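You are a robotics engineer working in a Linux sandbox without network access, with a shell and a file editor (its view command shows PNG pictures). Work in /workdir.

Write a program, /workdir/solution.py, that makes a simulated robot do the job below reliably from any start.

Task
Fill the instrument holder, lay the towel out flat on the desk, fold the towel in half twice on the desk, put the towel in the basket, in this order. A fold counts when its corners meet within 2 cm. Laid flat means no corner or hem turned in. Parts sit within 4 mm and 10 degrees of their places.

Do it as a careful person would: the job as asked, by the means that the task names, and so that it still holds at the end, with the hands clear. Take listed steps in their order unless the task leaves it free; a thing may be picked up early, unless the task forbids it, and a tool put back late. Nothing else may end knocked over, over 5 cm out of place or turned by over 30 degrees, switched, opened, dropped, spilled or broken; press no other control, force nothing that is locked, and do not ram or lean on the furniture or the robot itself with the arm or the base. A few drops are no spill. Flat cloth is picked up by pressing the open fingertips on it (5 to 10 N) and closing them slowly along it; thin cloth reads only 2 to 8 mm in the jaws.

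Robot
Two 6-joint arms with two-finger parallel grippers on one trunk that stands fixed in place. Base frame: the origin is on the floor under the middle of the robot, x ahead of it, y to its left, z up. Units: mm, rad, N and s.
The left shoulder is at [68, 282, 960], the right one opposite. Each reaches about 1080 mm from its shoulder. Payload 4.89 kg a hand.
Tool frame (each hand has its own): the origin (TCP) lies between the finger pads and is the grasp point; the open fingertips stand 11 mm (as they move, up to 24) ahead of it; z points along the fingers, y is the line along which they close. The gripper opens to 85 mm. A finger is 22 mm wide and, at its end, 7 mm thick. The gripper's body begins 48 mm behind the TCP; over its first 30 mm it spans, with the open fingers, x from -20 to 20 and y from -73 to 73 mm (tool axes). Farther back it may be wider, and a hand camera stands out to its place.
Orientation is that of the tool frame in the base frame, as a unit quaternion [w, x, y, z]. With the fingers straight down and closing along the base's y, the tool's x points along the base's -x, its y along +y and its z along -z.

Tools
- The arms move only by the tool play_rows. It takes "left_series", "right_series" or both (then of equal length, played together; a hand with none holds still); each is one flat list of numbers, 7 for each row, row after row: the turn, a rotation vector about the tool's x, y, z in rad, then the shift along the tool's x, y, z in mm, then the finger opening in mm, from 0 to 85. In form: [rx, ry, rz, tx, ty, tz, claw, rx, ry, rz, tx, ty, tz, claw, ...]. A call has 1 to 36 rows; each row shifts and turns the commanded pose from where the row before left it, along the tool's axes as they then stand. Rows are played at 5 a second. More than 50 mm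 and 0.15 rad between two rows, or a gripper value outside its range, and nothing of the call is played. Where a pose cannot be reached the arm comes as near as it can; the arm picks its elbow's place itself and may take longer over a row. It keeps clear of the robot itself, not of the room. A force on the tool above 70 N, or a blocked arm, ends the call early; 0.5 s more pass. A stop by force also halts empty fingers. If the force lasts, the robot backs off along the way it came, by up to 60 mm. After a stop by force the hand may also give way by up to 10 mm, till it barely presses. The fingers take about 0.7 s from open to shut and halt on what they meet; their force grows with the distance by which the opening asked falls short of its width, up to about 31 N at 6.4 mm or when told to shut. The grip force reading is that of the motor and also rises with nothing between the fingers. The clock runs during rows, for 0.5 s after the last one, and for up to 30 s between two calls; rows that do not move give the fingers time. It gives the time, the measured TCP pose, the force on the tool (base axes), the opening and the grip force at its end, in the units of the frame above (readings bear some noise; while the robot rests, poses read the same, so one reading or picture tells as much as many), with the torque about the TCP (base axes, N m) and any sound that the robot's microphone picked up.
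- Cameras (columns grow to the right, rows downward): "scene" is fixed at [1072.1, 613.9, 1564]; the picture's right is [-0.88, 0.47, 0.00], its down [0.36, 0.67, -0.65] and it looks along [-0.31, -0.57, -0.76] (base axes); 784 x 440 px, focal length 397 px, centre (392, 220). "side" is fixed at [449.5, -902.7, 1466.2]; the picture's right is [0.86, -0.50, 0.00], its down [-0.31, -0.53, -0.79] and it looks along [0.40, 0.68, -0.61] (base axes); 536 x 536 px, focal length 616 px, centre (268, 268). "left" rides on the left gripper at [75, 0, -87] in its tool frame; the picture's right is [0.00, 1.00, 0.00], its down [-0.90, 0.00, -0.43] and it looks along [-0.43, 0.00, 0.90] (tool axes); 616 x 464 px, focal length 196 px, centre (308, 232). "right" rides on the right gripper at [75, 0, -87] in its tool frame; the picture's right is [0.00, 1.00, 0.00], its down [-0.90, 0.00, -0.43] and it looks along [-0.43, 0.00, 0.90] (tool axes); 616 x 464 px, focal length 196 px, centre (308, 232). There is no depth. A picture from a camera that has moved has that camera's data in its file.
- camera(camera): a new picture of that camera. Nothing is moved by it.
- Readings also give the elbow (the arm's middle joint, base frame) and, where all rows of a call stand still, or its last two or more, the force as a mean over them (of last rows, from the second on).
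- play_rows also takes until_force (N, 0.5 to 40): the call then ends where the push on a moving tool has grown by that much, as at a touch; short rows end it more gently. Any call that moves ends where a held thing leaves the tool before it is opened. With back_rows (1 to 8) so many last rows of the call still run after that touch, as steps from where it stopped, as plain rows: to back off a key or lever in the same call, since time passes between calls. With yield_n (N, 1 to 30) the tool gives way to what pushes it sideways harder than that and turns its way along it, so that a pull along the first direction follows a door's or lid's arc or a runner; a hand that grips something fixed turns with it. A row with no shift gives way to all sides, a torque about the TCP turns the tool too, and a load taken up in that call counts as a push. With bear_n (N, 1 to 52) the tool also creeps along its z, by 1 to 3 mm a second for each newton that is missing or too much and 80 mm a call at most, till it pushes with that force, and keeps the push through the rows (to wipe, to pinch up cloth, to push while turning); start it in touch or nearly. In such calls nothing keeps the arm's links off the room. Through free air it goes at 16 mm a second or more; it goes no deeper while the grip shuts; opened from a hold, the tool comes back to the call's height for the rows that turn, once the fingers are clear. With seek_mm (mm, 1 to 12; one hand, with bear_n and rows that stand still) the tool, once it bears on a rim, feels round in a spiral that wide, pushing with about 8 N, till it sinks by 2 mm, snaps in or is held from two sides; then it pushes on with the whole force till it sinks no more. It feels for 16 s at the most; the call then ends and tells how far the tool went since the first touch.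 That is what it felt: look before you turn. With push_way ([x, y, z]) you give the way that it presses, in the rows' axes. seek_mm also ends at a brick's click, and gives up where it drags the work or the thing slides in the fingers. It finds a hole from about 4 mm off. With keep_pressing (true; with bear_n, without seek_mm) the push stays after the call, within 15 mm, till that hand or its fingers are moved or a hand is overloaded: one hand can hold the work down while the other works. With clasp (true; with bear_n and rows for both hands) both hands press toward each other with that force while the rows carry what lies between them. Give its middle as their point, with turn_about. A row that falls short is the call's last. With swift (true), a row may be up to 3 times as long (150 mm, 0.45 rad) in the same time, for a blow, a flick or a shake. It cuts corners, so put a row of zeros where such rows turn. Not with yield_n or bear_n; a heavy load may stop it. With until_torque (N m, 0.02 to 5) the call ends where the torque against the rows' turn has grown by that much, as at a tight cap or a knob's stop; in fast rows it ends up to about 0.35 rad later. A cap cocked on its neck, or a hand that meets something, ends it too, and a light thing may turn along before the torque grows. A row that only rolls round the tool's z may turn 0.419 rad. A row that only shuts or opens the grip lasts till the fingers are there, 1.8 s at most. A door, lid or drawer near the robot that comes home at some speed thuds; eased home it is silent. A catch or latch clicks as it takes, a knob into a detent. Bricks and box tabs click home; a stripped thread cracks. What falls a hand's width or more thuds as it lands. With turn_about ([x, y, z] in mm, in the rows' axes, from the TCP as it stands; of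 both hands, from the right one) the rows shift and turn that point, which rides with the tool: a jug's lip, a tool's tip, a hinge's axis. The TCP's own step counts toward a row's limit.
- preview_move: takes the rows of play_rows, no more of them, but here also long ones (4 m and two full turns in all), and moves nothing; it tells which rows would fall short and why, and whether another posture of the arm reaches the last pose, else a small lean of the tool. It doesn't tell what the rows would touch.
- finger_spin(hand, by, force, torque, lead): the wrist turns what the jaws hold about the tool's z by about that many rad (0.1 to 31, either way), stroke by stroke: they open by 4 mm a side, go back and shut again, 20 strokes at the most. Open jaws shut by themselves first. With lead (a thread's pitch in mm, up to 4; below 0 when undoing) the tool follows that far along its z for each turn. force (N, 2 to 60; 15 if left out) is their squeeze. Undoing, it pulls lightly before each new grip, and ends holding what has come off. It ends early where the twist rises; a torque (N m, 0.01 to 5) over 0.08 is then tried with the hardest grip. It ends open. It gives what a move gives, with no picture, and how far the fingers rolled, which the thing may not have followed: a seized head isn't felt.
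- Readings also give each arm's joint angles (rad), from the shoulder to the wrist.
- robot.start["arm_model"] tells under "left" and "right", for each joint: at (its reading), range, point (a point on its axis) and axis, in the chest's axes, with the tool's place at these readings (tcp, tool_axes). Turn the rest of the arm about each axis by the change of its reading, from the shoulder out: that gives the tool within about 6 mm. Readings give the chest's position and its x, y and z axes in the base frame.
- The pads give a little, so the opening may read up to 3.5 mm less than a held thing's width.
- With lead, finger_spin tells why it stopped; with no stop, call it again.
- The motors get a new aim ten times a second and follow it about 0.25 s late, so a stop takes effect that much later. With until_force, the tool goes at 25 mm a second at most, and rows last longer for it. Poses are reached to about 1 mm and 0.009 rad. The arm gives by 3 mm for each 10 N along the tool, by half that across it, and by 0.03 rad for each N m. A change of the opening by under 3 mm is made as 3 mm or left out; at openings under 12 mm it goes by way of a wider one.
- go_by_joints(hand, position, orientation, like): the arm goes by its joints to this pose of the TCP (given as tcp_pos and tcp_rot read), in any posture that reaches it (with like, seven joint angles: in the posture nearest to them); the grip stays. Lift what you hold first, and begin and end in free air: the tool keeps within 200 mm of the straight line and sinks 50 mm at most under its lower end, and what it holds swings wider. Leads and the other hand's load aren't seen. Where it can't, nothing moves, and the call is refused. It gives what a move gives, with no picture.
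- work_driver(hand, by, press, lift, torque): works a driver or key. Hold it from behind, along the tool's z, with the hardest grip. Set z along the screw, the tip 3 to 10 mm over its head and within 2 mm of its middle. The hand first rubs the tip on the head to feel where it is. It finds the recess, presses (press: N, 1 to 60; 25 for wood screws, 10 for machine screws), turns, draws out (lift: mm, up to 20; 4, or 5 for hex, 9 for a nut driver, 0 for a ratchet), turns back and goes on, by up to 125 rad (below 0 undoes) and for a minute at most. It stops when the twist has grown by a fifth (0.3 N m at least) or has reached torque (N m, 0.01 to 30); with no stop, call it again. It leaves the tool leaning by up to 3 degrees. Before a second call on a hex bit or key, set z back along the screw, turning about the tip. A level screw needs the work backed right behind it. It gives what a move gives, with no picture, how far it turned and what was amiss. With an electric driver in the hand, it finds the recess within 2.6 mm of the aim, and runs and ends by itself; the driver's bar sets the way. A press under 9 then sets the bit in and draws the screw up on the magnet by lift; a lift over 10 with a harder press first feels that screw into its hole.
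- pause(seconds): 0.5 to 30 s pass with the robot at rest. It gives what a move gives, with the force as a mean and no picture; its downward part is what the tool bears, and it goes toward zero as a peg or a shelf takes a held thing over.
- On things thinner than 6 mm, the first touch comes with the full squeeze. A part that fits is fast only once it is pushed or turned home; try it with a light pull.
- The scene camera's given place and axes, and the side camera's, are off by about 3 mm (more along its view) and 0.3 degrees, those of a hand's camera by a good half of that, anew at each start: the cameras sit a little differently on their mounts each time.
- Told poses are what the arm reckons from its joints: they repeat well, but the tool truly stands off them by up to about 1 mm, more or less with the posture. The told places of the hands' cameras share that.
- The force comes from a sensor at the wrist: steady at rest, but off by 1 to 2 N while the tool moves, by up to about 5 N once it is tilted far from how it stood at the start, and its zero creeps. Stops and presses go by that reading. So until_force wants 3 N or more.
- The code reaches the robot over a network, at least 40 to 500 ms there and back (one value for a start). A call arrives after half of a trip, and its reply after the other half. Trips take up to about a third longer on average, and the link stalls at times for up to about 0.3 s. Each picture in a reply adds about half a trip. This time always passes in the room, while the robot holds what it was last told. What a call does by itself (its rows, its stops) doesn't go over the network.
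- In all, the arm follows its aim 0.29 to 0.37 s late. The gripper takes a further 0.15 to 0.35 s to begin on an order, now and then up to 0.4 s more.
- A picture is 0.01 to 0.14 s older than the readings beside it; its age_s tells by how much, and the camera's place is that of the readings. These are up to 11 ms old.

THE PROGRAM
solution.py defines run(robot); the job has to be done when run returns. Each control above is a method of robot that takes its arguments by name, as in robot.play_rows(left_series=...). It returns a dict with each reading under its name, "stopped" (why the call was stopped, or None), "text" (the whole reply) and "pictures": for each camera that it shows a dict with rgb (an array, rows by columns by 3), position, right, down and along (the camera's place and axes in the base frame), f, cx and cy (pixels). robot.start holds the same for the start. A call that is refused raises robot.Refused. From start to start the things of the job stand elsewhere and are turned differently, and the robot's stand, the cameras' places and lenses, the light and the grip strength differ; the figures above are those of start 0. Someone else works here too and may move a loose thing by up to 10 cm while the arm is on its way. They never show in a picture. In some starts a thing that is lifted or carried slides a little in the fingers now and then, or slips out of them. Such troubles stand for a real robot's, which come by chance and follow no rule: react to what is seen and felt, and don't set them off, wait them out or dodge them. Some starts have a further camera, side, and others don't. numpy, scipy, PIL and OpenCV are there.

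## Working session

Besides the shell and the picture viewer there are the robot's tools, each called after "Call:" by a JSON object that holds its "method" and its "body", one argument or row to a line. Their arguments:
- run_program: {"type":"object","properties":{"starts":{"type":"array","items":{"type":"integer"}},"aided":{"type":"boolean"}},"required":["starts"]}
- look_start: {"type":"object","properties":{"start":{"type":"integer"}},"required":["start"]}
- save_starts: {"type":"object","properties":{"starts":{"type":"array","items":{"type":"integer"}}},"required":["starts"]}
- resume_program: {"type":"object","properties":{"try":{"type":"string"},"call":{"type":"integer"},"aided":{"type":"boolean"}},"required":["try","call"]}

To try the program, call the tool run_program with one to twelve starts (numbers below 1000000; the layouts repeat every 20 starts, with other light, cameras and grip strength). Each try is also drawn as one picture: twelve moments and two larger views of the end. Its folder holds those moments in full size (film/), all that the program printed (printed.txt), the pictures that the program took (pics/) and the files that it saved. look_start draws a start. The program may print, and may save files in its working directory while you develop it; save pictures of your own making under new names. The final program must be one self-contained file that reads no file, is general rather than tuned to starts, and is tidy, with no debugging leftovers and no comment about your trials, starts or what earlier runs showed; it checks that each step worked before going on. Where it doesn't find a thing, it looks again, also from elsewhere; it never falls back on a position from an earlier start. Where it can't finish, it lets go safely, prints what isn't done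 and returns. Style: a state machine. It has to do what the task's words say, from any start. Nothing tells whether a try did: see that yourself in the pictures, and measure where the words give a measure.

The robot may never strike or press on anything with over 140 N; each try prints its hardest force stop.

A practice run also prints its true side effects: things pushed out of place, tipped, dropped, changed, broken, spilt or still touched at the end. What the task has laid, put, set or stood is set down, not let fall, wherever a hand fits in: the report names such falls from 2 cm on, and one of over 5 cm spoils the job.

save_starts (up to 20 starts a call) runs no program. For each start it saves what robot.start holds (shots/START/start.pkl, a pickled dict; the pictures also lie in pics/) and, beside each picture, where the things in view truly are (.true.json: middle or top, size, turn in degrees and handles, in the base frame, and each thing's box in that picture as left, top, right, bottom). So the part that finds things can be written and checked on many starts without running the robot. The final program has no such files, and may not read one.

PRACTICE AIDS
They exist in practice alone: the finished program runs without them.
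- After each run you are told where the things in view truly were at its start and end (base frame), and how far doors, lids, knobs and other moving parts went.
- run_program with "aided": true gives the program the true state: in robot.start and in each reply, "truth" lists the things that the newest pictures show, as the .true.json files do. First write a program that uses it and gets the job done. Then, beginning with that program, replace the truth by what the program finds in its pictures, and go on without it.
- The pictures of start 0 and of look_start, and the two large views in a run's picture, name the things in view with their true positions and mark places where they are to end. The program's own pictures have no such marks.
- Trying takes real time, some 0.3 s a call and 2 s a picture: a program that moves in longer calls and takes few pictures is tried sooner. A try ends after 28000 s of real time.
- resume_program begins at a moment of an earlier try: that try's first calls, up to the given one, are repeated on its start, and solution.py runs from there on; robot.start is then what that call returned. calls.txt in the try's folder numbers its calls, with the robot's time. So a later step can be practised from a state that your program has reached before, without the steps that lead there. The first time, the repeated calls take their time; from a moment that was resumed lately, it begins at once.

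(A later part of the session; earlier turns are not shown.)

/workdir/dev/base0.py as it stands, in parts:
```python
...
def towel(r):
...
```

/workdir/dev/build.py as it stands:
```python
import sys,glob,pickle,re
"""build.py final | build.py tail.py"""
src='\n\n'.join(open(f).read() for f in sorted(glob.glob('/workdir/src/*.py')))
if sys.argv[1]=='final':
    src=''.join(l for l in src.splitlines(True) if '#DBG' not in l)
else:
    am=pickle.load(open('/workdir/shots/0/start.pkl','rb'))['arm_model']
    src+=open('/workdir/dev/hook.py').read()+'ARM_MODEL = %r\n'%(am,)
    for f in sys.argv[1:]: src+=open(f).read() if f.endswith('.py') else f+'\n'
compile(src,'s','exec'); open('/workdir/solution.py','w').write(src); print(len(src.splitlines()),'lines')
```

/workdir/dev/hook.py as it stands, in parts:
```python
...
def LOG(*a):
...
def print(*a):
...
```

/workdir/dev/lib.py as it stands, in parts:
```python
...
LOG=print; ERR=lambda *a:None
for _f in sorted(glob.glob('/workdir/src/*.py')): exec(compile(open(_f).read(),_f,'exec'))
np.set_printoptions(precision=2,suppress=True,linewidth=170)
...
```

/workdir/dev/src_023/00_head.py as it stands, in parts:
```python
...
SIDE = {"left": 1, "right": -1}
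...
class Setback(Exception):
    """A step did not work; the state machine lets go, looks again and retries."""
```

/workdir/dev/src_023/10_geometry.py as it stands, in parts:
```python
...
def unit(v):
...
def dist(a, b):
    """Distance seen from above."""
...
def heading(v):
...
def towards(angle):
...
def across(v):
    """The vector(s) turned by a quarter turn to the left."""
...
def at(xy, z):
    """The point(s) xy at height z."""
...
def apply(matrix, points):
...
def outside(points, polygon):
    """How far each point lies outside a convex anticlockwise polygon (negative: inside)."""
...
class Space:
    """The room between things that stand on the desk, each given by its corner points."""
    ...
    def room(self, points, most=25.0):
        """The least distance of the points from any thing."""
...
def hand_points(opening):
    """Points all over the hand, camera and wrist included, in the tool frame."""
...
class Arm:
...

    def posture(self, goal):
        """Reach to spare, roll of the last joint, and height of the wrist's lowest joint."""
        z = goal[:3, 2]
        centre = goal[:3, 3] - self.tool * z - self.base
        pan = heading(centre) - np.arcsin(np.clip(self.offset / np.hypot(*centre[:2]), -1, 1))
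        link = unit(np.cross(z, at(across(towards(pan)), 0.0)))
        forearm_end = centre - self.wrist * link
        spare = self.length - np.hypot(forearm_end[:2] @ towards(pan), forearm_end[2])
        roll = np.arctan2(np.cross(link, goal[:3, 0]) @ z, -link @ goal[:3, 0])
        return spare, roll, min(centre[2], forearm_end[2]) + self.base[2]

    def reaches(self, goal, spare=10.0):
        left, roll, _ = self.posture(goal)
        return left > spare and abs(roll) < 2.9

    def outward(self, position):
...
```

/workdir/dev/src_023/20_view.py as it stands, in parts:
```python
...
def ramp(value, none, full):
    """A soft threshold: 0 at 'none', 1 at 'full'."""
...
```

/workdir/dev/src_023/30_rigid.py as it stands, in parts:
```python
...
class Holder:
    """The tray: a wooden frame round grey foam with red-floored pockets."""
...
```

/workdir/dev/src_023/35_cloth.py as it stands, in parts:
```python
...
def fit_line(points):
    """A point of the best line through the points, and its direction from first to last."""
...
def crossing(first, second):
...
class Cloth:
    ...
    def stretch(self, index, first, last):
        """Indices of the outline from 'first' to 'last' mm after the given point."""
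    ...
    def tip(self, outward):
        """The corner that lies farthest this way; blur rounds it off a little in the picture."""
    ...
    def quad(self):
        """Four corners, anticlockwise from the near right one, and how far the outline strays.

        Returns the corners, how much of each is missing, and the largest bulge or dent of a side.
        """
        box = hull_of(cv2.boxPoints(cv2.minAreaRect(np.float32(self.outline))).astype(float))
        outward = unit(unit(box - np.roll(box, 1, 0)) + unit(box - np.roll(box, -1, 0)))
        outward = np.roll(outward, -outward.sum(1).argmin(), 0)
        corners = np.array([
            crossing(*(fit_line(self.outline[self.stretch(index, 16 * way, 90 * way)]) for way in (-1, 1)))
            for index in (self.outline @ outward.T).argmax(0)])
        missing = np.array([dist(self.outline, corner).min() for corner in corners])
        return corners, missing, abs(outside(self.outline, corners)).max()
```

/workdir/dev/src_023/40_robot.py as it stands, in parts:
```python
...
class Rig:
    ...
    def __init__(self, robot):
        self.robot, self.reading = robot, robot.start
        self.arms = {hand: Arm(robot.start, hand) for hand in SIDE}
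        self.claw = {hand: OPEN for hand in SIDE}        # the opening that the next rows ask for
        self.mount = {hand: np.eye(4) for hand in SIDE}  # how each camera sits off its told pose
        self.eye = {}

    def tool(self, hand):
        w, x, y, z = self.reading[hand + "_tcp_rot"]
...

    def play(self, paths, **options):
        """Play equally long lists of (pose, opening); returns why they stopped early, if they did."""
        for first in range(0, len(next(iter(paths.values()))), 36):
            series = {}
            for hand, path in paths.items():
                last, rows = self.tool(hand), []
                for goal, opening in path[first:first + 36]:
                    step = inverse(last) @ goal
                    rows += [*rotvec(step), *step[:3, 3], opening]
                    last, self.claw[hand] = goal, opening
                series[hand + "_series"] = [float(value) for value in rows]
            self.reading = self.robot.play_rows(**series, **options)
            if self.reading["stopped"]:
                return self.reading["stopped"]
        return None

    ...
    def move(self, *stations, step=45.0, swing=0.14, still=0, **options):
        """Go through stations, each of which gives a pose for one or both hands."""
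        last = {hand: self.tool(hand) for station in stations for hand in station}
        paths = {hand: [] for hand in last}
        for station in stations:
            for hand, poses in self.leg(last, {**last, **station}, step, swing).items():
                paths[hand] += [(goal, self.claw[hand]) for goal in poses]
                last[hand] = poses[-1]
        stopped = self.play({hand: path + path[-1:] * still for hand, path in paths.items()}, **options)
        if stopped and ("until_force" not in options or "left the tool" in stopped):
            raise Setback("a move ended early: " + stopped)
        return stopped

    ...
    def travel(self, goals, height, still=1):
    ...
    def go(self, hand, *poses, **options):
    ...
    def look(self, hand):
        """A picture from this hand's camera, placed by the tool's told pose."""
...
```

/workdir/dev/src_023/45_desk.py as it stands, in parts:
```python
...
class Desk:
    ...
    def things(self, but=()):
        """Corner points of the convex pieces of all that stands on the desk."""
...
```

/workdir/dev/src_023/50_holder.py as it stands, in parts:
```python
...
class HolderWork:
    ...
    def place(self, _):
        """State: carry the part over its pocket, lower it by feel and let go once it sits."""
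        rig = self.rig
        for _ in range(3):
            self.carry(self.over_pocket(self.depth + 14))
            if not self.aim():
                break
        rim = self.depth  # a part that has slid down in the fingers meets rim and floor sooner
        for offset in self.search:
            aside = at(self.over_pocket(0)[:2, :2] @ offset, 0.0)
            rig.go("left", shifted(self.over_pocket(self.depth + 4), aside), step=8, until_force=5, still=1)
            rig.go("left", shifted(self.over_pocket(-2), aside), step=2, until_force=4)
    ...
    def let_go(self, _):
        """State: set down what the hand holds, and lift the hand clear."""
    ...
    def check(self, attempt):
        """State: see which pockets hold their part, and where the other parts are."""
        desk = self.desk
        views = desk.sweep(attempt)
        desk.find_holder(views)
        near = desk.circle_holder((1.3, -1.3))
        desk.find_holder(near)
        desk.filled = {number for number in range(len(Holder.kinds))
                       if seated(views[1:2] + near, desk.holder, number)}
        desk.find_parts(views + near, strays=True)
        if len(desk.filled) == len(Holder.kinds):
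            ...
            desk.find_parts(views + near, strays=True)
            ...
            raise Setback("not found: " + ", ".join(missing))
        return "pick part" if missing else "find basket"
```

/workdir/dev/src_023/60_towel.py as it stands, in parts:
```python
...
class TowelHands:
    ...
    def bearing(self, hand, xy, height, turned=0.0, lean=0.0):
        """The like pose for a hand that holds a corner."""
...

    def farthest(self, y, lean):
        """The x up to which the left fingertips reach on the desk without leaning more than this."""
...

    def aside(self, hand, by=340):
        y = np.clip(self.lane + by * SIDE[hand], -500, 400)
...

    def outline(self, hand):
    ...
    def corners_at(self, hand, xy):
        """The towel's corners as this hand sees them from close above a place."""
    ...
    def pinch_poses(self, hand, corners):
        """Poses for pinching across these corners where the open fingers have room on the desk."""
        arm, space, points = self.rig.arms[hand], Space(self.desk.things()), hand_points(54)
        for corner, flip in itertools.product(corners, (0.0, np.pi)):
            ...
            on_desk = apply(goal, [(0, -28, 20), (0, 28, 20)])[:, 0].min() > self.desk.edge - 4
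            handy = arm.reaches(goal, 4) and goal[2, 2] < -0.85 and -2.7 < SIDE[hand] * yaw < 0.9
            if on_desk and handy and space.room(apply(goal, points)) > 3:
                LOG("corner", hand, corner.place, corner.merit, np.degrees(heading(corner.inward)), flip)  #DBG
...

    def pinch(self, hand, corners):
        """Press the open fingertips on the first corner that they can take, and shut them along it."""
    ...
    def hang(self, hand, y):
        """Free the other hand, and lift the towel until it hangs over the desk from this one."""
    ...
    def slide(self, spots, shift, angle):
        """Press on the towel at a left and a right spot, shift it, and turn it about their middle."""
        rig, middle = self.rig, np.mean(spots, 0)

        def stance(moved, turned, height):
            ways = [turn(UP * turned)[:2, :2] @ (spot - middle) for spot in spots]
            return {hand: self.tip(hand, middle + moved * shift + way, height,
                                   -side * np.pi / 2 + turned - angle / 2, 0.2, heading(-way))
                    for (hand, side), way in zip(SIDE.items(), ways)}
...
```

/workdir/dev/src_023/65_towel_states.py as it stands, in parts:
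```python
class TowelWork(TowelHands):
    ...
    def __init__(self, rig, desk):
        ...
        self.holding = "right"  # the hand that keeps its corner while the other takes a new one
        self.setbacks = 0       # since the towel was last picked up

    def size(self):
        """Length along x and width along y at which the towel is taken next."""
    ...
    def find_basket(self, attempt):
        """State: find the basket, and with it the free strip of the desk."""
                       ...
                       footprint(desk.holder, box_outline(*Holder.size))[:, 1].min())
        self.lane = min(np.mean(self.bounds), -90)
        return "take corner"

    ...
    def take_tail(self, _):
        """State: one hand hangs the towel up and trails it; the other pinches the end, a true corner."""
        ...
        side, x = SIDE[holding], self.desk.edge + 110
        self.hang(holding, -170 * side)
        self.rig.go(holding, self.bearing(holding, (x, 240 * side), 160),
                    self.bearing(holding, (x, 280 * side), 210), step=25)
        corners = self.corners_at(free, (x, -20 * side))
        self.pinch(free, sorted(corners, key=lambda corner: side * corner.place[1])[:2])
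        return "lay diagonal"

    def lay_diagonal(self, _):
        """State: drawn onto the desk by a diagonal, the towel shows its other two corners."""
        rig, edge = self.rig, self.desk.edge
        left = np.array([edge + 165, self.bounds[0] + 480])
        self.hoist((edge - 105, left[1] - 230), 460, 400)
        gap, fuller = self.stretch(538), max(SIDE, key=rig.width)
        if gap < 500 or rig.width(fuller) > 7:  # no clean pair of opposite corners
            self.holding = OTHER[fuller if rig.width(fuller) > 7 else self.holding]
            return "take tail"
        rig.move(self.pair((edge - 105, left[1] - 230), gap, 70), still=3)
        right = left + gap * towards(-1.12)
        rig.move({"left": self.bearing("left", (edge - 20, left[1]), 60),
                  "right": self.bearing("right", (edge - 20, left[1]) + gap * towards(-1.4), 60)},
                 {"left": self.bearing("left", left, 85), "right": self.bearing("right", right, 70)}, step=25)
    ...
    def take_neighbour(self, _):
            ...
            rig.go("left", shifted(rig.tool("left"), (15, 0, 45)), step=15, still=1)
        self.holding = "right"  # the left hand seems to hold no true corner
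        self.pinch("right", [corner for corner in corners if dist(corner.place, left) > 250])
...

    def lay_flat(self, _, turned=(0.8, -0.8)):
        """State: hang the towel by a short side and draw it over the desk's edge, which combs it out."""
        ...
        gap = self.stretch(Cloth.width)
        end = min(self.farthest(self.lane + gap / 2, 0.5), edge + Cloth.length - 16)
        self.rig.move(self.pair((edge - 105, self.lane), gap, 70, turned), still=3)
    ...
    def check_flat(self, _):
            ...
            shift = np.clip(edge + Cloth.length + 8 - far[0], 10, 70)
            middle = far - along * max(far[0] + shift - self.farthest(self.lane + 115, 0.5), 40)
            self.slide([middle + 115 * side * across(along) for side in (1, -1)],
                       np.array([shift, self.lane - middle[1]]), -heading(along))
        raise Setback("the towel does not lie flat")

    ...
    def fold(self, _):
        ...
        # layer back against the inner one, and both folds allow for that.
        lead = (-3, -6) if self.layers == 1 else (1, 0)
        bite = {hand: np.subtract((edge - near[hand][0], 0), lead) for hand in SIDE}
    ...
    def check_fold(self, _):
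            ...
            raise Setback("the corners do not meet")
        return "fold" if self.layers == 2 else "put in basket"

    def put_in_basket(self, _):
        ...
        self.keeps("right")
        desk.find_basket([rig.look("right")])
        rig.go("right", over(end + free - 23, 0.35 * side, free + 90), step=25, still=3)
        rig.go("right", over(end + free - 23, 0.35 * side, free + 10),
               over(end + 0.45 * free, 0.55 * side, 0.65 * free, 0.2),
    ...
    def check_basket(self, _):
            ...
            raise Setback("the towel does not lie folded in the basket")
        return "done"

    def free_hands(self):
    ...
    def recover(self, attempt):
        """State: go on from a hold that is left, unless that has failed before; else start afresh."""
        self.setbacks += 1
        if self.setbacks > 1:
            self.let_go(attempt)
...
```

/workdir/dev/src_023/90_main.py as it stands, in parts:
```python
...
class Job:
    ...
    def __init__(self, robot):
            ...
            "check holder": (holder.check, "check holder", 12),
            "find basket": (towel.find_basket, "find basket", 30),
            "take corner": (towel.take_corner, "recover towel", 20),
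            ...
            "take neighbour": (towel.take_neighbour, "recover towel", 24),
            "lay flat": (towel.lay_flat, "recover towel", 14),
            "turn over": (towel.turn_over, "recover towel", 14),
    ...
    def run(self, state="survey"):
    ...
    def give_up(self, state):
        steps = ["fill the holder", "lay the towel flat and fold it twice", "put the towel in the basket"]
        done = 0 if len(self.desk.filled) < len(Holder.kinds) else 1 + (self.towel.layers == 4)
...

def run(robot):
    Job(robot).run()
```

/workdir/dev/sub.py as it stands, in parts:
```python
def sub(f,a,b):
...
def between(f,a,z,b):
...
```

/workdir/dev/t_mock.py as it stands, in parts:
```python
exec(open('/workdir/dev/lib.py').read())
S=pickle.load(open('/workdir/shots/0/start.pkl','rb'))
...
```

```bash
cd /workdir/dev; cat > ed.py <<'EOF'
from sub import *
G='src/10_geometry.py'; R='src/40_robot.py'; T='src/60_towel.py'; S='src/65_towel_states.py'; M='src/90_main.py'; C='src/35_cloth.py'; H='src/50_holder.py'
between(G,'    def posture(self, goal):','    def reaches(', '''    def wrist_joints(self, goal):
        """The places of the joint behind the hand and of that at the forearm's end, and the arm's pan."""
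        centre = goal[:3, 3] - self.tool * goal[:3, 2]
        pan = self.outward(centre) - np.arcsin(np.clip(self.offset / dist(centre, self.base), -1, 1))
        link = unit(np.cross(goal[:3, 2], at(across(towards(pan)), 0.0)))
        return np.array([centre, centre - self.wrist * link]), pan

    def posture(self, goal):
        """Reach to spare, roll of the last joint, and height of the wrist's lowest joint."""
        joints, pan = self.wrist_joints(goal)
        link, forearm_end = joints[0] - joints[1], joints[1] - self.base
        spare = self.length - np.hypot(forearm_end[:2] @ towards(pan), forearm_end[2])
        roll = np.arctan2(np.cross(link, goal[:3, 0]) @ goal[:3, 2], -link @ goal[:3, 0])
        return spare, roll, joints[:, 2].min()

''')
sub(R,'''        self.eye = {}
''','''        self.eye = {}
        self.space = Space([])                           # the things that moves must keep off
''')
sub(R,'''    def play(self, paths''','''    def room(self, hand, goals):
        """The least distance of the hand and its wrist, at these poses, from the things to keep off."""
        points, arm = hand_points(self.claw[hand]), self.arms[hand]
        return min(self.space.room(np.vstack([apply(goal, points) for goal in goals])),
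                   self.space.room(np.vstack([arm.wrist_joints(goal)[0] for goal in goals]), 85) - 60)

    def play(self, paths''')
sub(R,'''        stopped = self.play({hand: path + path[-1:]''','''        for hand, path in paths.items():
            if self.room(hand, [goal for goal, _ in path]) < min(self.room(hand, [self.tool(hand)]), 0) - 8:
                raise Setback("the way of the %s hand is not free" % hand)
        stopped = self.play({hand: path + path[-1:]''')
between(C,'        corners = np.array([\n            crossing',None,'''        tips = (self.outline @ outward.T).argmax(0)
        corners = np.array([
            crossing(*(fit_line(self.outline[self.stretch(index, 16 * way, 90 * way)]) for way in (-1, 1)))
            for index in tips])
        missing = np.array([dist(self.outline, corner).min() for corner in corners])
        astray = dist(corners, self.outline[tips]) > 45  # the sides are too ragged to tell where they meet
        corners[astray], missing[astray] = self.outline[tips[astray]], 45
        return corners, missing, abs(outside(self.outline, corners)).max()
''')
between(T,'    def farthest(self','    def aside(','''    def farthest(self, y, lean, yaw=None):
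        """The x up to which the left hand has room on the desk and need not lean more than this."""
        for x in np.arange(self.desk.edge + 150, 1100, 5):
            goal = self.tip("left", (x + 5, y), 10, yaw)
            if goal[2, 2] > -np.cos(lean) or self.rig.room("left", [goal]) < -3:
                break
        return x

''')
sub(T,'arm, space, points = self.rig.arms[hand], Space(self.desk.things()), hand_points(54)','rig = self.rig\n        rig.claw[hand] = 54.0')
sub(T,'handy = arm.reaches(goal, 4)','handy = rig.arms[hand].reaches(goal, 4)')
sub(T,'space.room(apply(goal, points)) > 3','rig.room(hand, [goal]) > 3')
sub(T,'''        rig, middle = self.rig, np.mean(spots, 0)
''','''        rig, middle = self.rig, np.mean(spots, 0)
        lean = 0.2 * ramp(dist(*spots), 220, 160)  # keeps the wrists apart
''')
sub(T,'turned - angle / 2, 0.2, heading(-way))','turned - angle / 2, lean, heading(-way))')
sub(S,'''        self.setbacks = 0       # since the towel was last picked up
''','''        self.setbacks = 0       # since the towel was last picked up
        self.folded = self.stowed = False
''')
sub(S,'''        self.lane = min(np.mean(self.bounds), -90)
''','''        self.lane, rig.space = min(np.mean(self.bounds), -90), Space(desk.things())
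''')
between(S,'        self.hang(holding, -170 * side)','    def lay_diagonal','''        self.hang(holding, -170 * side)
        # Held near its middle, the towel hangs short and has to be trailed once more, lower.
        for way in ([(240, 160), (280, 210)], [(200, 420), (-60, 420), (-60, 300), (170, 60), (260, 60)]):
            self.rig.go(holding, *(self.bearing(holding, (x, y * side), height) for y, height in way), step=25)
            corners = sorted(self.corners_at(free, (x, -20 * side)), key=lambda corner: side * corner.place[1])
            LOG("tail", [c.place.round().tolist() for c in corners])  #DBG
            if corners and side * corners[0].place[1] < 130:
                break
            self.rig.travel({free: self.aside(free, 520)}, 0)
        self.pinch(free, corners[:2])
        return "lay diagonal"

    def change_hands(self, attempt):
        """State: the right hand takes the tail, so that the left one can give up its poor hold."""
        self.holding = "left"
        self.take_tail(attempt)
        self.holding = "right"
        return "take tail"

''')
between(S,'        self.holding = "right"  # the left hand seems','    def lay_flat','''        return "change hands"

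''')
sub(S,'end = min(self.farthest(self.lane + gap / 2, 0.5), edge','end = min(self.farthest(self.lane + gap / 2, 0.5, self.yaw["left"] + turned[0]), edge')
between(S,'            middle = far - along * max(','        raise Setback("the towel does not lie flat")','''            reach = min(self.farthest(y + 110, 0.5) for y in (far[1], -abs(far[1]), self.lane))
            middle = far - along * max(far[0] + shift - reach, 40)
            self.slide([middle + 110 * side * across(along) for side in (1, -1)],
                       np.array([shift, self.lane - middle[1]]), -heading(along))
''')
sub(S,'''        return "fold" if self.layers == 2 else "put in basket"''','''        self.folded = self.layers == 4
        return "put in basket" if self.folded else "fold"''')
sub(S,'''        desk.find_basket([rig.look("right")])
''','''        desk.find_basket([rig.look("right")])
        rig.space = Space(desk.things())
''')
sub(S,'''        return "done"
''','''        self.stowed, rig.space = True, Space([])
        return "check holder"

    def review(self, _):
        """State: the holder is filled; see to the towel or, once that is put away, lift the hands clear."""
        if not self.stowed:
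            return "find basket"
        self.rig.travel({hand: self.aside(hand) for hand in SIDE}, self.desk.z + 240)
        return "done"
''')
sub(S,'''        self.setbacks += 1
''','''        self.setbacks, self.folded = self.setbacks + 1, False
''')
sub(S,'(-3, -6) if self.layers == 1 else (1, 0)','(-3, -6) if self.layers == 1 else (-2, 4)')
sub(H,'return "pick part" if missing else "find basket"','return "pick part" if missing else "review"')
sub(M,'''            "find basket": (towel''','''            "review": (towel.review, "review", 4),
            "find basket": (towel''')
sub(M,'''            "lay flat": (towel''','''            "change hands": (towel.change_hands, "recover towel", 24),
            "lay flat": (towel''')
between(M,'        steps = ["fill the holder"','\n\ndef run(robot)','''        towel = self.towel
        steps = {"fill the holder": len(self.desk.filled) == len(Holder.kinds),
                 "lay the towel flat and fold it twice": towel.folded,
                 "put the towel in the basket": towel.stowed, "check it all once more": False}
        try:
            (self.holder if towel.lane is None or towel.stowed else towel).let_go(0)
        except self.troubles as trouble:
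            print("letting go: %s" % trouble)
        print("Gave up at '%s'. Not done: %s." % (state, "; ".join(step for step in steps if not steps[step])))
''')
EOF
python3 ed.py && sed -i 's/go(.lay flat.)$/go("lay flat")/' t_mock.py && time python3 t_mock.py
```

```text
find basket -> take corner 5 s lean [0 0] roll [0.   0.25] near 475
take corner -> take tail 13 s lean [0. 0.] roll [1.37 2.59] near 176
take tail -> lay diagonal 29 s lean [0.  0.6] roll [1.65 2.58] near 144
lay diagonal -> take neighbour 25 s lean [0.  0.1] roll [1.34 1.8 ] near 201
take neighbour -> lay flat 13 s lean [0.   0.08] roll [0.   1.64] near 96
lay flat -> check flat 23 s lean [0.5  0.08] roll [1.32 0.88] near 81
check flat -> fold 17 s lean [0.6  0.18] roll [1.37 1.6 ] near 80
turn over -> check flat 43 s lean [1.05 1.05] roll [1.37 1.68] near 69
fold -> check fold 35 s lean [1.05 1.05] roll [1.37 1.64] near 94
check fold -> fold 3 s lean [0.14 0.  ] roll [1.37 1.62] near 108
fold -> check fold 49 s lean [1.05 1.05] roll [1.93 2.34] near 24
put in basket -> check basket 57 s lean [0.25 1.05] roll [1.94 2.35] near 24
check basket -> check holder 2 s lean [0.   0.45] roll [0.   1.83] near 416
Gave up at 'x'. Not done: fill the holder; lay the towel flat and fold it twice; check it all once more.
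give up -> None 15 s lean [0. 0.] roll [1.37 0.  ] near 416
recover towel -> take tail 3 s lean [0. 0.] roll [1.37 0.  ] near 416
home 6.600000000000001
find basket -> take corner 5 s lean [0 0] roll [0.   0.25] near 475
take corner -> take tail 13 s lean [0. 0.] roll [1.51 2.57] near 176
take tail -> lay diagonal 29 s lean [0.  0.6] roll [1.76 2.56] near 144
lay diagonal -> take neighbour 25 s lean [0.   0.12] roll [1.4 1.7] near 201
take neighbour -> lay flat 13 s lean [0.  0.1] roll [0.   1.58] near 96
lay flat -> check flat 23 s lean [0.5  0.28] roll [1.39 0.73] near 81
check flat -> fold 17 s lean [0.6  0.38] roll [1.51 1.5 ] near 77
turn over -> check flat 43 s lean [1.05 1.05] roll [1.51 1.53] near 69
fold -> check fold 35 s lean [1.05 1.05] roll [1.51 1.53] near 94
check fold -> fold 3 s lean [0. 0.] roll [1.51 1.49] near 99
fold -> check fold 49 s lean [1.05 1.05] roll [2.02 2.23] near 24
put in basket -> check basket 57 s lean [0.2  1.05] roll [2.02 2.23] near 24
check basket -> check holder 2 s lean [0.   0.45] roll [0.   1.74] near 457
Gave up at 'x'. Not done: fill the holder; lay the towel flat and fold it twice; check it all once more.
give up -> None 15 s lean [0. 0.] roll [1.51 0.  ] near 457
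recover towel -> take tail 3 s lean [0. 0.] roll [1.51 0.  ] near 457
home 6.200000000000001
real	0m20.391s
user	0m18.809s
sys	0m1.398s
```

```bash
cd /workdir/dev; head -12 lib.py; sed 's#/workdir/src#/workdir/dev/src_023#' lib.py > /tmp/lib_old.py; sed 's#/workdir/dev/lib.py#/tmp/lib_old.py#' t_mock.py > /tmp/t_old.py; python3 /tmp/t_old.py | head -13; python3 build.py 'LIMIT = 1200'
```

```text
import sys,glob,pickle,time,json,os
sys.path.insert(0,'/workdir/dev')
from mont import mont,load
LOG=print; ERR=lambda *a:None
for _f in sorted(glob.glob('/workdir/src/*.py')): exec(compile(open(_f).read(),_f,'exec'))
np.set_printoptions(precision=2,suppress=True,linewidth=170)
def P(f): return pickle.load(open(f,'rb'))
def V(f,mount=None):
    p=P(f); h=p['cam']
    if mount is None: mount=p.get('mount',np.eye(4))
    if h in SIDE:
        s=p['state']; w,x,y,z=s[h+'_tcp_rot']
find basket -> take corner 5 s lean [0 0] roll [0.   0.25] near 475
take corner -> take tail 13 s lean [0. 0.] roll [1.37 2.59] near 176
take tail -> lay diagonal 29 s lean [0.  0.6] roll [1.65 2.58] near 144
lay diagonal -> take neighbour 25 s lean [0.  0.1] roll [1.34 1.8 ] near 201
take neighbour -> lay flat 13 s lean [0.   0.08] roll [0.   1.64] near 96
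lay flat -> check flat 23 s lean [0.48 0.06] roll [1.32 0.88] near 81
check flat -> fold 17 s lean [0.58 0.2 ] roll [1.37 1.67] near 137
turn over -> check flat 43 s lean [1.05 1.05] roll [1.37 1.7 ] near 69
fold -> check fold 35 s lean [1.05 1.05] roll [1.37 1.7 ] near 99
check fold -> fold 3 s lean [0.16 0.  ] roll [1.37 1.61] near 109
fold -> check fold 49 s lean [1.05 1.05] roll [1.99 2.39] near 24
put in basket -> check basket 57 s lean [0.25 1.05] roll [1.94 2.35] near 24
check basket -> done 2 s lean [0.   0.45] roll [0.   1.83] near 416
1948 lines
```

Call:
{"method": "run_program", "body": {
  "starts": [102,105,107,116,118,101,103,104,108,109,111,112],
  "aided": true
}}

```text
start 102: the program ran to its end; ended at 1134 s after 523 calls; force stops 0; side effects: none; picture: runs/024_start102/film.png
truly, at the start (base frame, mm): instrument holder middle [890.0, 189.0, 751.0], turned -85.0 degrees; tone block middle [707.0, 405.0, 758.0], turned 105.0 degrees; cowbell middle [736.0, 293.0, 755.0], turned -86.0 degrees; pitch pipe middle [707.0, 209.0, 752.0], turned -89.0 degrees; hand bell middle [672.0, 116.0, 786.0], turned -66.0 degrees; tube shaker middle [643.0, -18.0, 775.0], turned 133.0 degrees; tube shaker middle [640.0, 188.0, 775.0], turned -72.0 degrees; towel middle [822.0, -140.0, 763.0], its own corners [[884.0, -141.0, 743.0], [906.0, -32.0, 747.0], [804.0, -53.0, 747.0], [694.0, -279.0, 747.0]], 24% lying open; desk top [940.0, -100.0, 740.0], turned -90.0 degrees; basket top [790.0, -470.0, 744.0], turned -90.0 degrees
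truly, at the end (base frame, mm): instrument holder middle [890.0, 189.0, 751.0], turned -85.0 degrees; tone block middle [948.0, 235.0, 764.0], turned 95.0 degrees; cowbell middle [826.0, 237.0, 761.0], turned -85.0 degrees; pitch pipe middle [836.0, 128.0, 758.0], turned -94.0 degrees; hand bell middle [857.0, 214.0, 779.0], turned -66.0 degrees; tube shaker middle [899.0, 123.0, 781.0], turned 154.0 degrees; tube shaker middle [962.0, 130.0, 781.0], turned -66.0 degrees; towel middle [787.0, -477.0, 757.0], its own corners [[684.0, -401.0, 752.0], [685.0, -399.0, 763.0], [684.0, -411.0, 767.0], [685.0, -402.0, 747.0]], 26% lying open; desk top [940.0, -100.0, 740.0], turned -90.0 degrees; basket top [790.0, -470.0, 744.0], turned -90.0 degrees; basket middle [790.0, -470.0, 760.0], turned -90.0 degrees

start 105: the program ran to its end; ended at 717 s after 311 calls; force stops 0; side effects: none; picture: runs/024_start105/film.png
truly, at the start (base frame, mm): instrument holder middle [911.0, 121.0, 751.0], turned -168.0 degrees; tone block middle [703.0, 413.0, 758.0], turned -99.0 degrees; cowbell middle [912.0, 375.0, 755.0], turned -4.0 degrees; pitch pipe middle [709.0, 20.0, 752.0], turned 80.0 degrees; hand bell middle [973.0, 298.0, 786.0], turned 164.0 degrees; tube shaker middle [662.0, 182.0, 775.0], turned 10.0 degrees; tube shaker middle [728.0, 156.0, 775.0], turned 31.0 degrees; towel middle [796.0, -204.0, 763.0], its own corners [[859.0, -196.0, 743.0], [865.0, -87.0, 748.0], [770.0, -117.0, 748.0], [682.0, -359.0, 748.0]], 24% lying open; desk top [940.0, -100.0, 740.0], turned -90.0 degrees; basket top [790.0, -470.0, 744.0], turned -90.0 degrees; basket middle [790.0, -470.0, 760.0], turned -90.0 degrees
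truly, at the end (base frame, mm): instrument holder middle [910.0, 121.0, 751.0], turned -168.0 degrees; tone block middle [961.0, 69.0, 764.0], turned -168.0 degrees; cowbell middle [951.0, 189.0, 761.0], turned -168.0 degrees; pitch pipe middle [843.0, 166.0, 758.0], turned 93.0 degrees; hand bell middle [936.0, 123.0, 792.0], turned 161.0 degrees; tube shaker middle [847.0, 104.0, 781.0], turned -23.0 degrees; tube shaker middle [859.0, 42.0, 781.0], turned 28.0 degrees; towel middle [785.0, -470.0, 757.0], its own corners [[683.0, -400.0, 770.0], [681.0, -400.0, 747.0], [681.0, -400.0, 753.0], [683.0, -396.0, 764.0]], 26% lying open; desk top [940.0, -100.0, 740.0], turned -90.0 degrees; basket top [790.0, -470.0, 744.0], turned -90.0 degrees; basket middle [790.0, -470.0, 760.0], turned -90.0 degrees

start 107: the program ran to its end; ended at 743 s after 306 calls; force stops 0; side effects: none; picture: runs/024_start107/film.png
truly, at the start (base frame, mm): instrument holder middle [917.0, 153.0, 751.0], turned 101.0 degrees; tone block middle [822.0, 384.0, 758.0], turned -103.0 degrees; cowbell middle [723.0, 271.0, 755.0], turned -91.0 degrees; pitch pipe middle [732.0, 470.0, 752.0], turned 60.0 degrees; hand bell middle [647.0, 170.0, 786.0], turned 178.0 degrees; tube shaker middle [683.0, -23.0, 775.0], turned -113.0 degrees; tube shaker middle [782.0, -12.0, 775.0], turned -102.0 degrees; towel middle [818.0, -189.0, 763.0], its own corners [[870.0, -220.0, 743.0], [944.0, -137.0, 746.0], [847.0, -103.0, 746.0], [655.0, -240.0, 782.0]], 23% lying open; desk top [940.0, -100.0, 740.0], turned -90.0 degrees; basket top [790.0, -470.0, 744.0], turned -90.0 degrees; basket middle [790.0, -470.0, 760.0], turned -90.0 degrees
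truly, at the end (base frame, mm): instrument holder middle [917.0, 153.0, 751.0], turned 101.0 degrees; tone block middle [862.0, 103.0, 764.0], turned 101.0 degrees; cowbell middle [985.0, 111.0, 761.0], turned 101.0 degrees; pitch pipe middle [963.0, 218.0, 758.0], turned 146.0 degrees; hand bell middle [918.0, 128.0, 792.0], turned -172.0 degrees; tube shaker middle [901.0, 217.0, 781.0], turned -87.0 degrees; tube shaker middle [839.0, 206.0, 781.0], turned -91.0 degrees; towel middle [785.0, -472.0, 757.0], its own corners [[683.0, -402.0, 765.0], [683.0, -401.0, 747.0], [683.0, -396.0, 752.0], [683.0, -394.0, 757.0]], 26% lying open; desk top [940.0, -100.0, 740.0], turned -90.0 degrees; basket top [790.0, -470.0, 744.0], turned -90.0 degrees; basket middle [790.0, -470.0, 760.0], turned -90.0 degrees

start 116: the program ran to its end; ended at 744 s after 332 calls; force stops 0; side effects: none; picture: runs/024_start116/film.png
truly, at the start (base frame, mm): instrument holder middle [915.0, 158.0, 751.0], turned -71.0 degrees; tone block middle [702.0, 302.0, 758.0], turned 101.0 degrees; cowbell middle [646.0, 163.0, 755.0], turned 109.0 degrees; pitch pipe middle [693.0, -8.0, 752.0], turned -96.0 degrees; hand bell middle [739.0, 114.0, 786.0], turned -73.0 degrees; tube shaker middle [721.0, 188.0, 775.0], turned 117.0 degrees; tube shaker middle [641.0, 69.0, 775.0], turned -55.0 degrees; towel middle [822.0, -154.0, 763.0], its own corners [[883.0, -155.0, 743.0], [904.0, -47.0, 747.0], [806.0, -62.0, 747.0], [686.0, -286.0, 772.0]], 24% lying open; desk top [940.0, -100.0, 740.0], turned -90.0 degrees; basket top [790.0, -470.0, 744.0], turned -90.0 degrees; basket middle [790.0, -470.0, 760.0], turned -90.0 degrees
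truly, at the end (base frame, mm): instrument holder middle [915.0, 158.0, 751.0], turned -71.0 degrees; tone block middle [961.0, 215.0, 764.0], turned -71.0 degrees; cowbell middle [841.0, 191.0, 761.0], turned -71.0 degrees; pitch pipe middle [876.0, 86.0, 758.0], turned -76.0 degrees; hand bell middle [908.0, 182.0, 792.0], turned -70.0 degrees; tube shaker middle [998.0, 116.0, 781.0], turned 121.0 degrees; tube shaker middle [939.0, 96.0, 781.0], turned -52.0 degrees; towel middle [790.0, -472.0, 757.0], its own corners [[684.0, -395.0, 758.0], [683.0, -401.0, 753.0], [681.0, -407.0, 747.0], [686.0, -401.0, 766.0]], 26% lying open; desk top [940.0, -100.0, 740.0], turned -90.0 degrees; basket top [790.0, -470.0, 744.0], turned -90.0 degrees; basket middle [790.0, -470.0, 760.0], turned -90.0 degrees

start 118: the program ran to its end; ended at 1004 s after 395 calls; force stops 0; side effects: none; picture: runs/024_start118/film.png
truly, at the start (base frame, mm): instrument holder middle [918.0, 165.0, 751.0], turned 116.0 degrees; tone block middle [630.0, 240.0, 758.0], turned -89.0 degrees; cowbell middle [798.0, 430.0, 755.0], turned 74.0 degrees; pitch pipe middle [733.0, 233.0, 752.0], turned -86.0 degrees; hand bell middle [681.0, -37.0, 786.0], turned -85.0 degrees; tube shaker middle [735.0, 141.0, 775.0], turned 47.0 degrees; tube shaker middle [644.0, 98.0, 775.0], turned 3.0 degrees; towel middle [754.0, -145.0, 763.0], its own corners [[814.0, -148.0, 743.0], [850.0, -42.0, 754.0], [743.0, -59.0, 750.0], [623.0, -267.0, 743.0]], 22% lying open; desk top [940.0, -100.0, 740.0], turned -90.0 degrees; basket top [790.0, -470.0, 744.0], turned -90.0 degrees; basket middle [790.0, -470.0, 760.0], turned -90.0 degrees
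truly, at the end (base frame, mm): instrument holder middle [918.0, 165.0, 751.0], turned 116.0 degrees; tone block middle [879.0, 102.0, 764.0], turned -64.0 degrees; cowbell middle [994.0, 140.0, 761.0], turned 115.0 degrees; pitch pipe middle [946.0, 241.0, 758.0], turned -46.0 degrees; hand bell middle [927.0, 141.0, 792.0], turned -59.0 degrees; tube shaker middle [831.0, 196.0, 781.0], turned 58.0 degrees; tube shaker middle [887.0, 222.0, 781.0], turned 14.0 degrees; towel middle [789.0, -473.0, 755.0], its own corners [[687.0, -403.0, 766.0], [666.0, -405.0, 747.0], [692.0, -391.0, 747.0], [690.0, -397.0, 760.0]], 27% lying open; desk top [940.0, -100.0, 740.0], turned -90.0 degrees; basket top [790.0, -470.0, 744.0], turned -90.0 degrees; basket middle [790.0, -470.0, 760.0], turned -90.0 degrees

start 101: the program ran to its end; ended at 654 s after 294 calls; force stops 0; side effects: none; picture: runs/024_start101/film.png
truly, at the start (base frame, mm): instrument holder middle [903.0, 259.0, 751.0], turned -82.0 degrees; tone block middle [662.0, 372.0, 758.0], turned -89.0 degrees; cowbell middle [740.0, 400.0, 755.0], turned 86.0 degrees; pitch pipe middle [710.0, 158.0, 752.0], turned -119.0 degrees; hand bell middle [786.0, -9.0, 786.0], turned 29.0 degrees; tube shaker middle [749.0, 314.0, 775.0], turned 97.0 degrees; tube shaker middle [624.0, 52.0, 775.0], turned -138.0 degrees; towel middle [778.0, -102.0, 763.0], its own corners [[838.0, -114.0, 743.0], [882.0, -15.0, 754.0], [761.0, -6.0, 762.0], [628.0, -220.0, 751.0]], 23% lying open; desk top [940.0, -100.0, 740.0], turned -90.0 degrees; basket top [790.0, -470.0, 744.0], turned -90.0 degrees; basket middle [790.0, -470.0, 760.0], turned -90.0 degrees
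truly, at the end (base frame, mm): instrument holder middle [903.0, 259.0, 751.0], turned -82.0 degrees; tone block middle [960.0, 308.0, 764.0], turned 98.0 degrees; cowbell middle [838.0, 306.0, 761.0], turned -82.0 degrees; pitch pipe middle [853.0, 195.0, 758.0], turned -110.0 degrees; hand bell middle [902.0, 284.0, 792.0], turned 37.0 degrees; tube shaker middle [978.0, 202.0, 781.0], turned 91.0 degrees; tube shaker middle [916.0, 195.0, 781.0], turned -131.0 degrees; towel middle [785.0, -472.0, 757.0], its own corners [[682.0, -396.0, 752.0], [683.0, -394.0, 760.0], [683.0, -405.0, 766.0], [682.0, -399.0, 747.0]], 26% lying open; desk top [940.0, -100.0, 740.0], turned -90.0 degrees; basket top [790.0, -470.0, 744.0], turned -90.0 degrees; basket middle [790.0, -470.0, 760.0], turned -90.0 degrees

start 103: the program ran to its end; ended at 785 s after 347 calls; force stops 0; side effects: none; picture: runs/024_start103/film.png
truly, at the start (base frame, mm): instrument holder middle [925.0, 287.0, 751.0], turned -86.0 degrees; tone block middle [659.0, 267.0, 758.0], turned -108.0 degrees; cowbell middle [753.0, 386.0, 755.0], turned 134.0 degrees; pitch pipe middle [862.0, 100.0, 752.0], turned 142.0 degrees; hand bell middle [643.0, -83.0, 786.0], turned 28.0 degrees; tube shaker middle [661.0, 166.0, 775.0], turned 170.0 degrees; tube shaker middle [649.0, 77.0, 775.0], turned -165.0 degrees; towel middle [803.0, -158.0, 762.0], its own corners [[861.0, -176.0, 743.0], [916.0, -77.0, 749.0], [807.0, -72.0, 748.0], [652.0, -269.0, 755.0]], 23% lying open; desk top [940.0, -100.0, 740.0], turned -90.0 degrees; basket top [790.0, -470.0, 744.0], turned -90.0 degrees
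truly, at the end (base frame, mm): instrument holder middle [925.0, 287.0, 751.0], turned -86.0 degrees; tone block middle [984.0, 331.0, 764.0], turned -86.0 degrees; cowbell middle [861.0, 337.0, 761.0], turned -86.0 degrees; pitch pipe middle [870.0, 228.0, 758.0], turned 144.0 degrees; hand bell middle [926.0, 312.0, 792.0], turned 62.0 degrees; tube shaker middle [996.0, 226.0, 781.0], turned 174.0 degrees; tube shaker middle [933.0, 222.0, 781.0], turned -162.0 degrees; towel middle [791.0, -470.0, 756.0], its own corners [[682.0, -411.0, 765.0], [674.0, -400.0, 747.0], [687.0, -393.0, 752.0], [685.0, -403.0, 762.0]], 27% lying open; desk top [940.0, -100.0, 740.0], turned -90.0 degrees; basket top [790.0, -470.0, 744.0], turned -90.0 degrees; basket middle [790.0, -470.0, 760.0], turned -90.0 degrees

start 104: the program ran to its end; ended at 548 s after 248 calls; force stops 0; side effects: none; picture: runs/024_start104/film.png
truly, at the start (base frame, mm): instrument holder middle [907.0, 286.0, 751.0], turned -176.0 degrees; tone block middle [641.0, 316.0, 758.0], turned 58.0 degrees; cowbell middle [686.0, 427.0, 755.0], turned -21.0 degrees; pitch pipe middle [668.0, 10.0, 752.0], turned -129.0 degrees; hand bell middle [743.0, 311.0, 786.0], turned 60.0 degrees; tube shaker middle [665.0, 190.0, 775.0], turned -69.0 degrees; tube shaker middle [808.0, 82.0, 775.0], turned 58.0 degrees; towel middle [830.0, -45.0, 763.0], its own corners [[890.0, -51.0, 743.0], [927.0, 52.0, 748.0], [817.0, 44.0, 748.0], [684.0, -167.0, 747.0]], 23% lying open; desk top [940.0, -50.0, 740.0], turned -90.0 degrees; basket top [790.0, -420.0, 744.0], turned -90.0 degrees; basket middle [790.0, -420.0, 760.0], turned -90.0 degrees
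truly, at the end (base frame, mm): instrument holder middle [907.0, 286.0, 751.0], turned -176.0 degrees; tone block middle [951.0, 226.0, 764.0], turned 3.0 degrees; cowbell middle [956.0, 349.0, 761.0], turned -175.0 degrees; pitch pipe middle [846.0, 340.0, 758.0], turned -95.0 degrees; hand bell middle [932.0, 285.0, 792.0], turned 64.0 degrees; tube shaker middle [842.0, 277.0, 781.0], turned -110.0 degrees; tube shaker middle [846.0, 216.0, 781.0], turned 63.0 degrees; towel middle [788.0, -424.0, 757.0], its own corners [[677.0, -356.0, 747.0], [684.0, -355.0, 771.0], [683.0, -350.0, 759.0], [680.0, -354.0, 753.0]], 26% lying open; desk top [940.0, -50.0, 740.0], turned -90.0 degrees; basket top [790.0, -420.0, 744.0], turned -90.0 degrees; basket middle [790.0, -420.0, 760.0], turned -90.0 degrees

start 108: the program ran to its end; ended at 734 s after 312 calls; force stops 0; side effects: none; picture: runs/024_start108/film.png
truly, at the start (base frame, mm): instrument holder middle [918.0, 191.0, 751.0], turned 110.0 degrees; tone block middle [644.0, 302.0, 758.0], turned 86.0 degrees; cowbell middle [817.0, 432.0, 755.0], turned -76.0 degrees; pitch pipe middle [711.0, 159.0, 752.0], turned 148.0 degrees; hand bell middle [695.0, -45.0, 786.0], turned -36.0 degrees; tube shaker middle [726.0, 286.0, 775.0], turned 65.0 degrees; tube shaker middle [721.0, 61.0, 775.0], turned -135.0 degrees; towel middle [833.0, -146.0, 764.0], its own corners [[897.0, -139.0, 743.0], [902.0, -29.0, 748.0], [796.0, -63.0, 743.0], [720.0, -301.0, 748.0]], 24% lying open; desk top [940.0, -100.0, 740.0], turned -90.0 degrees; basket top [790.0, -470.0, 744.0], turned -90.0 degrees; basket middle [790.0, -470.0, 760.0], turned -90.0 degrees
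truly, at the end (base frame, mm): instrument holder middle [918.0, 191.0, 751.0], turned 110.0 degrees; tone block middle [873.0, 132.0, 764.0], turned 110.0 degrees; cowbell middle [991.0, 162.0, 761.0], turned 110.0 degrees; pitch pipe middle [952.0, 264.0, 758.0], turned -176.0 degrees; hand bell middle [922.0, 166.0, 792.0], turned -16.0 degrees; tube shaker middle [833.0, 232.0, 781.0], turned 54.0 degrees; tube shaker middle [891.0, 253.0, 781.0], turned -115.0 degrees; towel middle [791.0, -476.0, 757.0], its own corners [[693.0, -398.0, 761.0], [689.0, -404.0, 755.0], [680.0, -408.0, 749.0], [693.0, -402.0, 767.0]], 26% lying open; desk top [940.0, -100.0, 740.0], turned -90.0 degrees; basket top [790.0, -470.0, 744.0], turned -90.0 degrees; basket middle [790.0, -470.0, 760.0], turned -90.0 degrees

start 109: the program ran to its end; ended at 1203 s after 496 calls; force stops 0; side effects: none; picture: runs/024_start109/film.png
truly, at the start (base frame, mm): instrument holder middle [893.0, 347.0, 751.0], turned -87.0 degrees; tone block middle [674.0, 417.0, 758.0], turned -163.0 degrees; cowbell middle [738.0, 328.0, 755.0], turned -95.0 degrees; pitch pipe middle [656.0, 127.0, 752.0], turned -58.0 degrees; hand bell middle [763.0, 134.0, 786.0], turned -127.0 degrees; tube shaker middle [681.0, -30.0, 775.0], turned -99.0 degrees; tube shaker middle [934.0, 51.0, 775.0], turned 54.0 degrees; towel middle [867.0, -138.0, 764.0], its own corners [[922.0, -160.0, 743.0], [985.0, -66.0, 754.0], [875.0, -47.0, 747.0], [715.0, -222.0, 779.0]], 23% lying open; desk top [940.0, -100.0, 740.0], turned -90.0 degrees; basket top [790.0, -470.0, 744.0], turned -90.0 degrees; basket middle [790.0, -470.0, 760.0], turned -90.0 degrees
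truly, at the end (base frame, mm): instrument holder middle [893.0, 347.0, 751.0], turned -87.0 degrees; tone block middle [954.0, 390.0, 764.0], turned -87.0 degrees; cowbell middle [831.0, 398.0, 761.0], turned -87.0 degrees; pitch pipe middle [837.0, 288.0, 758.0], turned -41.0 degrees; hand bell middle [895.0, 373.0, 792.0], turned -109.0 degrees; tube shaker middle [900.0, 281.0, 781.0], turned -66.0 degrees; tube shaker middle [963.0, 285.0, 781.0], turned 72.0 degrees; towel middle [791.0, -473.0, 757.0], its own corners [[689.0, -395.0, 761.0], [687.0, -401.0, 754.0], [687.0, -405.0, 747.0], [691.0, -400.0, 769.0]], 26% lying open; desk top [940.0, -100.0, 740.0], turned -90.0 degrees; basket top [790.0, -470.0, 744.0], turned -90.0 degrees; basket middle [790.0, -470.0, 760.0], turned -90.0 degrees

start 111: the program ran to its end; ended at 601 s after 275 calls; force stops 0; side effects: none; picture: runs/024_start111/film.png
truly, at the start (base frame, mm): instrument holder middle [940.0, 231.0, 751.0], turned 2.0 degrees; tone block middle [644.0, 315.0, 758.0], turned -86.0 degrees; cowbell middle [713.0, 53.0, 755.0], turned 87.0 degrees; pitch pipe middle [700.0, 161.0, 752.0], turned 95.0 degrees; hand bell middle [906.0, 38.0, 786.0], turned -89.0 degrees; tube shaker middle [716.0, -40.0, 775.0], turned 178.0 degrees; tube shaker middle [717.0, 289.0, 775.0], turned -73.0 degrees; towel middle [789.0, -197.0, 764.0], its own corners [[845.0, -211.0, 743.0], [902.0, -115.0, 754.0], [779.0, -109.0, 753.0], [634.0, -289.0, 744.0]], 22% lying open; desk top [940.0, -100.0, 740.0], turned -90.0 degrees; basket top [790.0, -470.0, 744.0], turned -90.0 degrees; basket middle [790.0, -470.0, 760.0], turned -90.0 degrees
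truly, at the end (base frame, mm): instrument holder middle [940.0, 231.0, 751.0], turned 2.0 degrees; tone block middle [897.0, 292.0, 764.0], turned 2.0 degrees; cowbell middle [888.0, 172.0, 761.0], turned 2.0 degrees; pitch pipe middle [997.0, 175.0, 758.0], turned 97.0 degrees; hand bell middle [915.0, 233.0, 792.0], turned -71.0 degrees; tube shaker middle [1038.0, 41.0, 758.0], turned 153.0 degrees; tube shaker middle [1004.0, 301.0, 781.0], turned -86.0 degrees; towel middle [789.0, -197.0, 764.0], its own corners [[845.0, -211.0, 743.0], [902.0, -115.0, 754.0], [779.0, -109.0, 753.0], [634.0, -289.0, 744.0]], 22% lying open; desk top [940.0, -100.0, 740.0], turned -90.0 degrees; basket top [790.0, -470.0, 744.0], turned -90.0 degrees; leaflet middle [1162.0, 199.0, 873.0], turned -90.0 degrees; basket middle [790.0, -470.0, 760.0], turned -90.0 degrees

start 112: the program ran to its end; ended at 984 s after 393 calls; force stops 0; side effects: none; picture: runs/024_start112/film.png
truly, at the start (base frame, mm): instrument holder middle [928.0, 211.0, 751.0], turned -162.0 degrees; tone block middle [815.0, 419.0, 758.0], turned 124.0 degrees; cowbell middle [686.0, 256.0, 755.0], turned -62.0 degrees; pitch pipe middle [826.0, 11.0, 752.0], turned 127.0 degrees; hand bell middle [652.0, 76.0, 786.0], turned 99.0 degrees; tube shaker middle [722.0, 95.0, 775.0], turned -33.0 degrees; tube shaker middle [716.0, 364.0, 775.0], turned 52.0 degrees; towel middle [783.0, -151.0, 764.0], its own corners [[841.0, -160.0, 743.0], [883.0, -58.0, 751.0], [772.0, -64.0, 749.0], [661.0, -270.0, 743.0]], 23% lying open; desk top [940.0, -100.0, 740.0], turned -90.0 degrees; basket top [790.0, -470.0, 744.0], turned -90.0 degrees; basket middle [790.0, -470.0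, 760.0], turned -90.0 degrees
truly, at the end (base frame, mm): instrument holder middle [928.0, 211.0, 751.0], turned -162.0 degrees; tone block middle [984.0, 164.0, 764.0], turned -161.0 degrees; cowbell middle [961.0, 284.0, 761.0], turned -162.0 degrees; pitch pipe middle [856.0, 248.0, 758.0], turned 145.0 degrees; hand bell middle [952.0, 217.0, 792.0], turned -152.0 degrees; tube shaker middle [887.0, 127.0, 781.0], turned -30.0 degrees; tube shaker middle [866.0, 185.0, 781.0], turned 10.0 degrees; towel middle [789.0, -472.0, 757.0], its own corners [[685.0, -407.0, 765.0], [688.0, -395.0, 747.0], [688.0, -394.0, 752.0], [687.0, -396.0, 758.0]], 26% lying open; desk top [940.0, -100.0, 740.0], turned -90.0 degrees; basket top [790.0, -470.0, 744.0], turned -90.0 degrees; basket middle [790.0, -470.0, 760.0], turned -90.0 degrees
```

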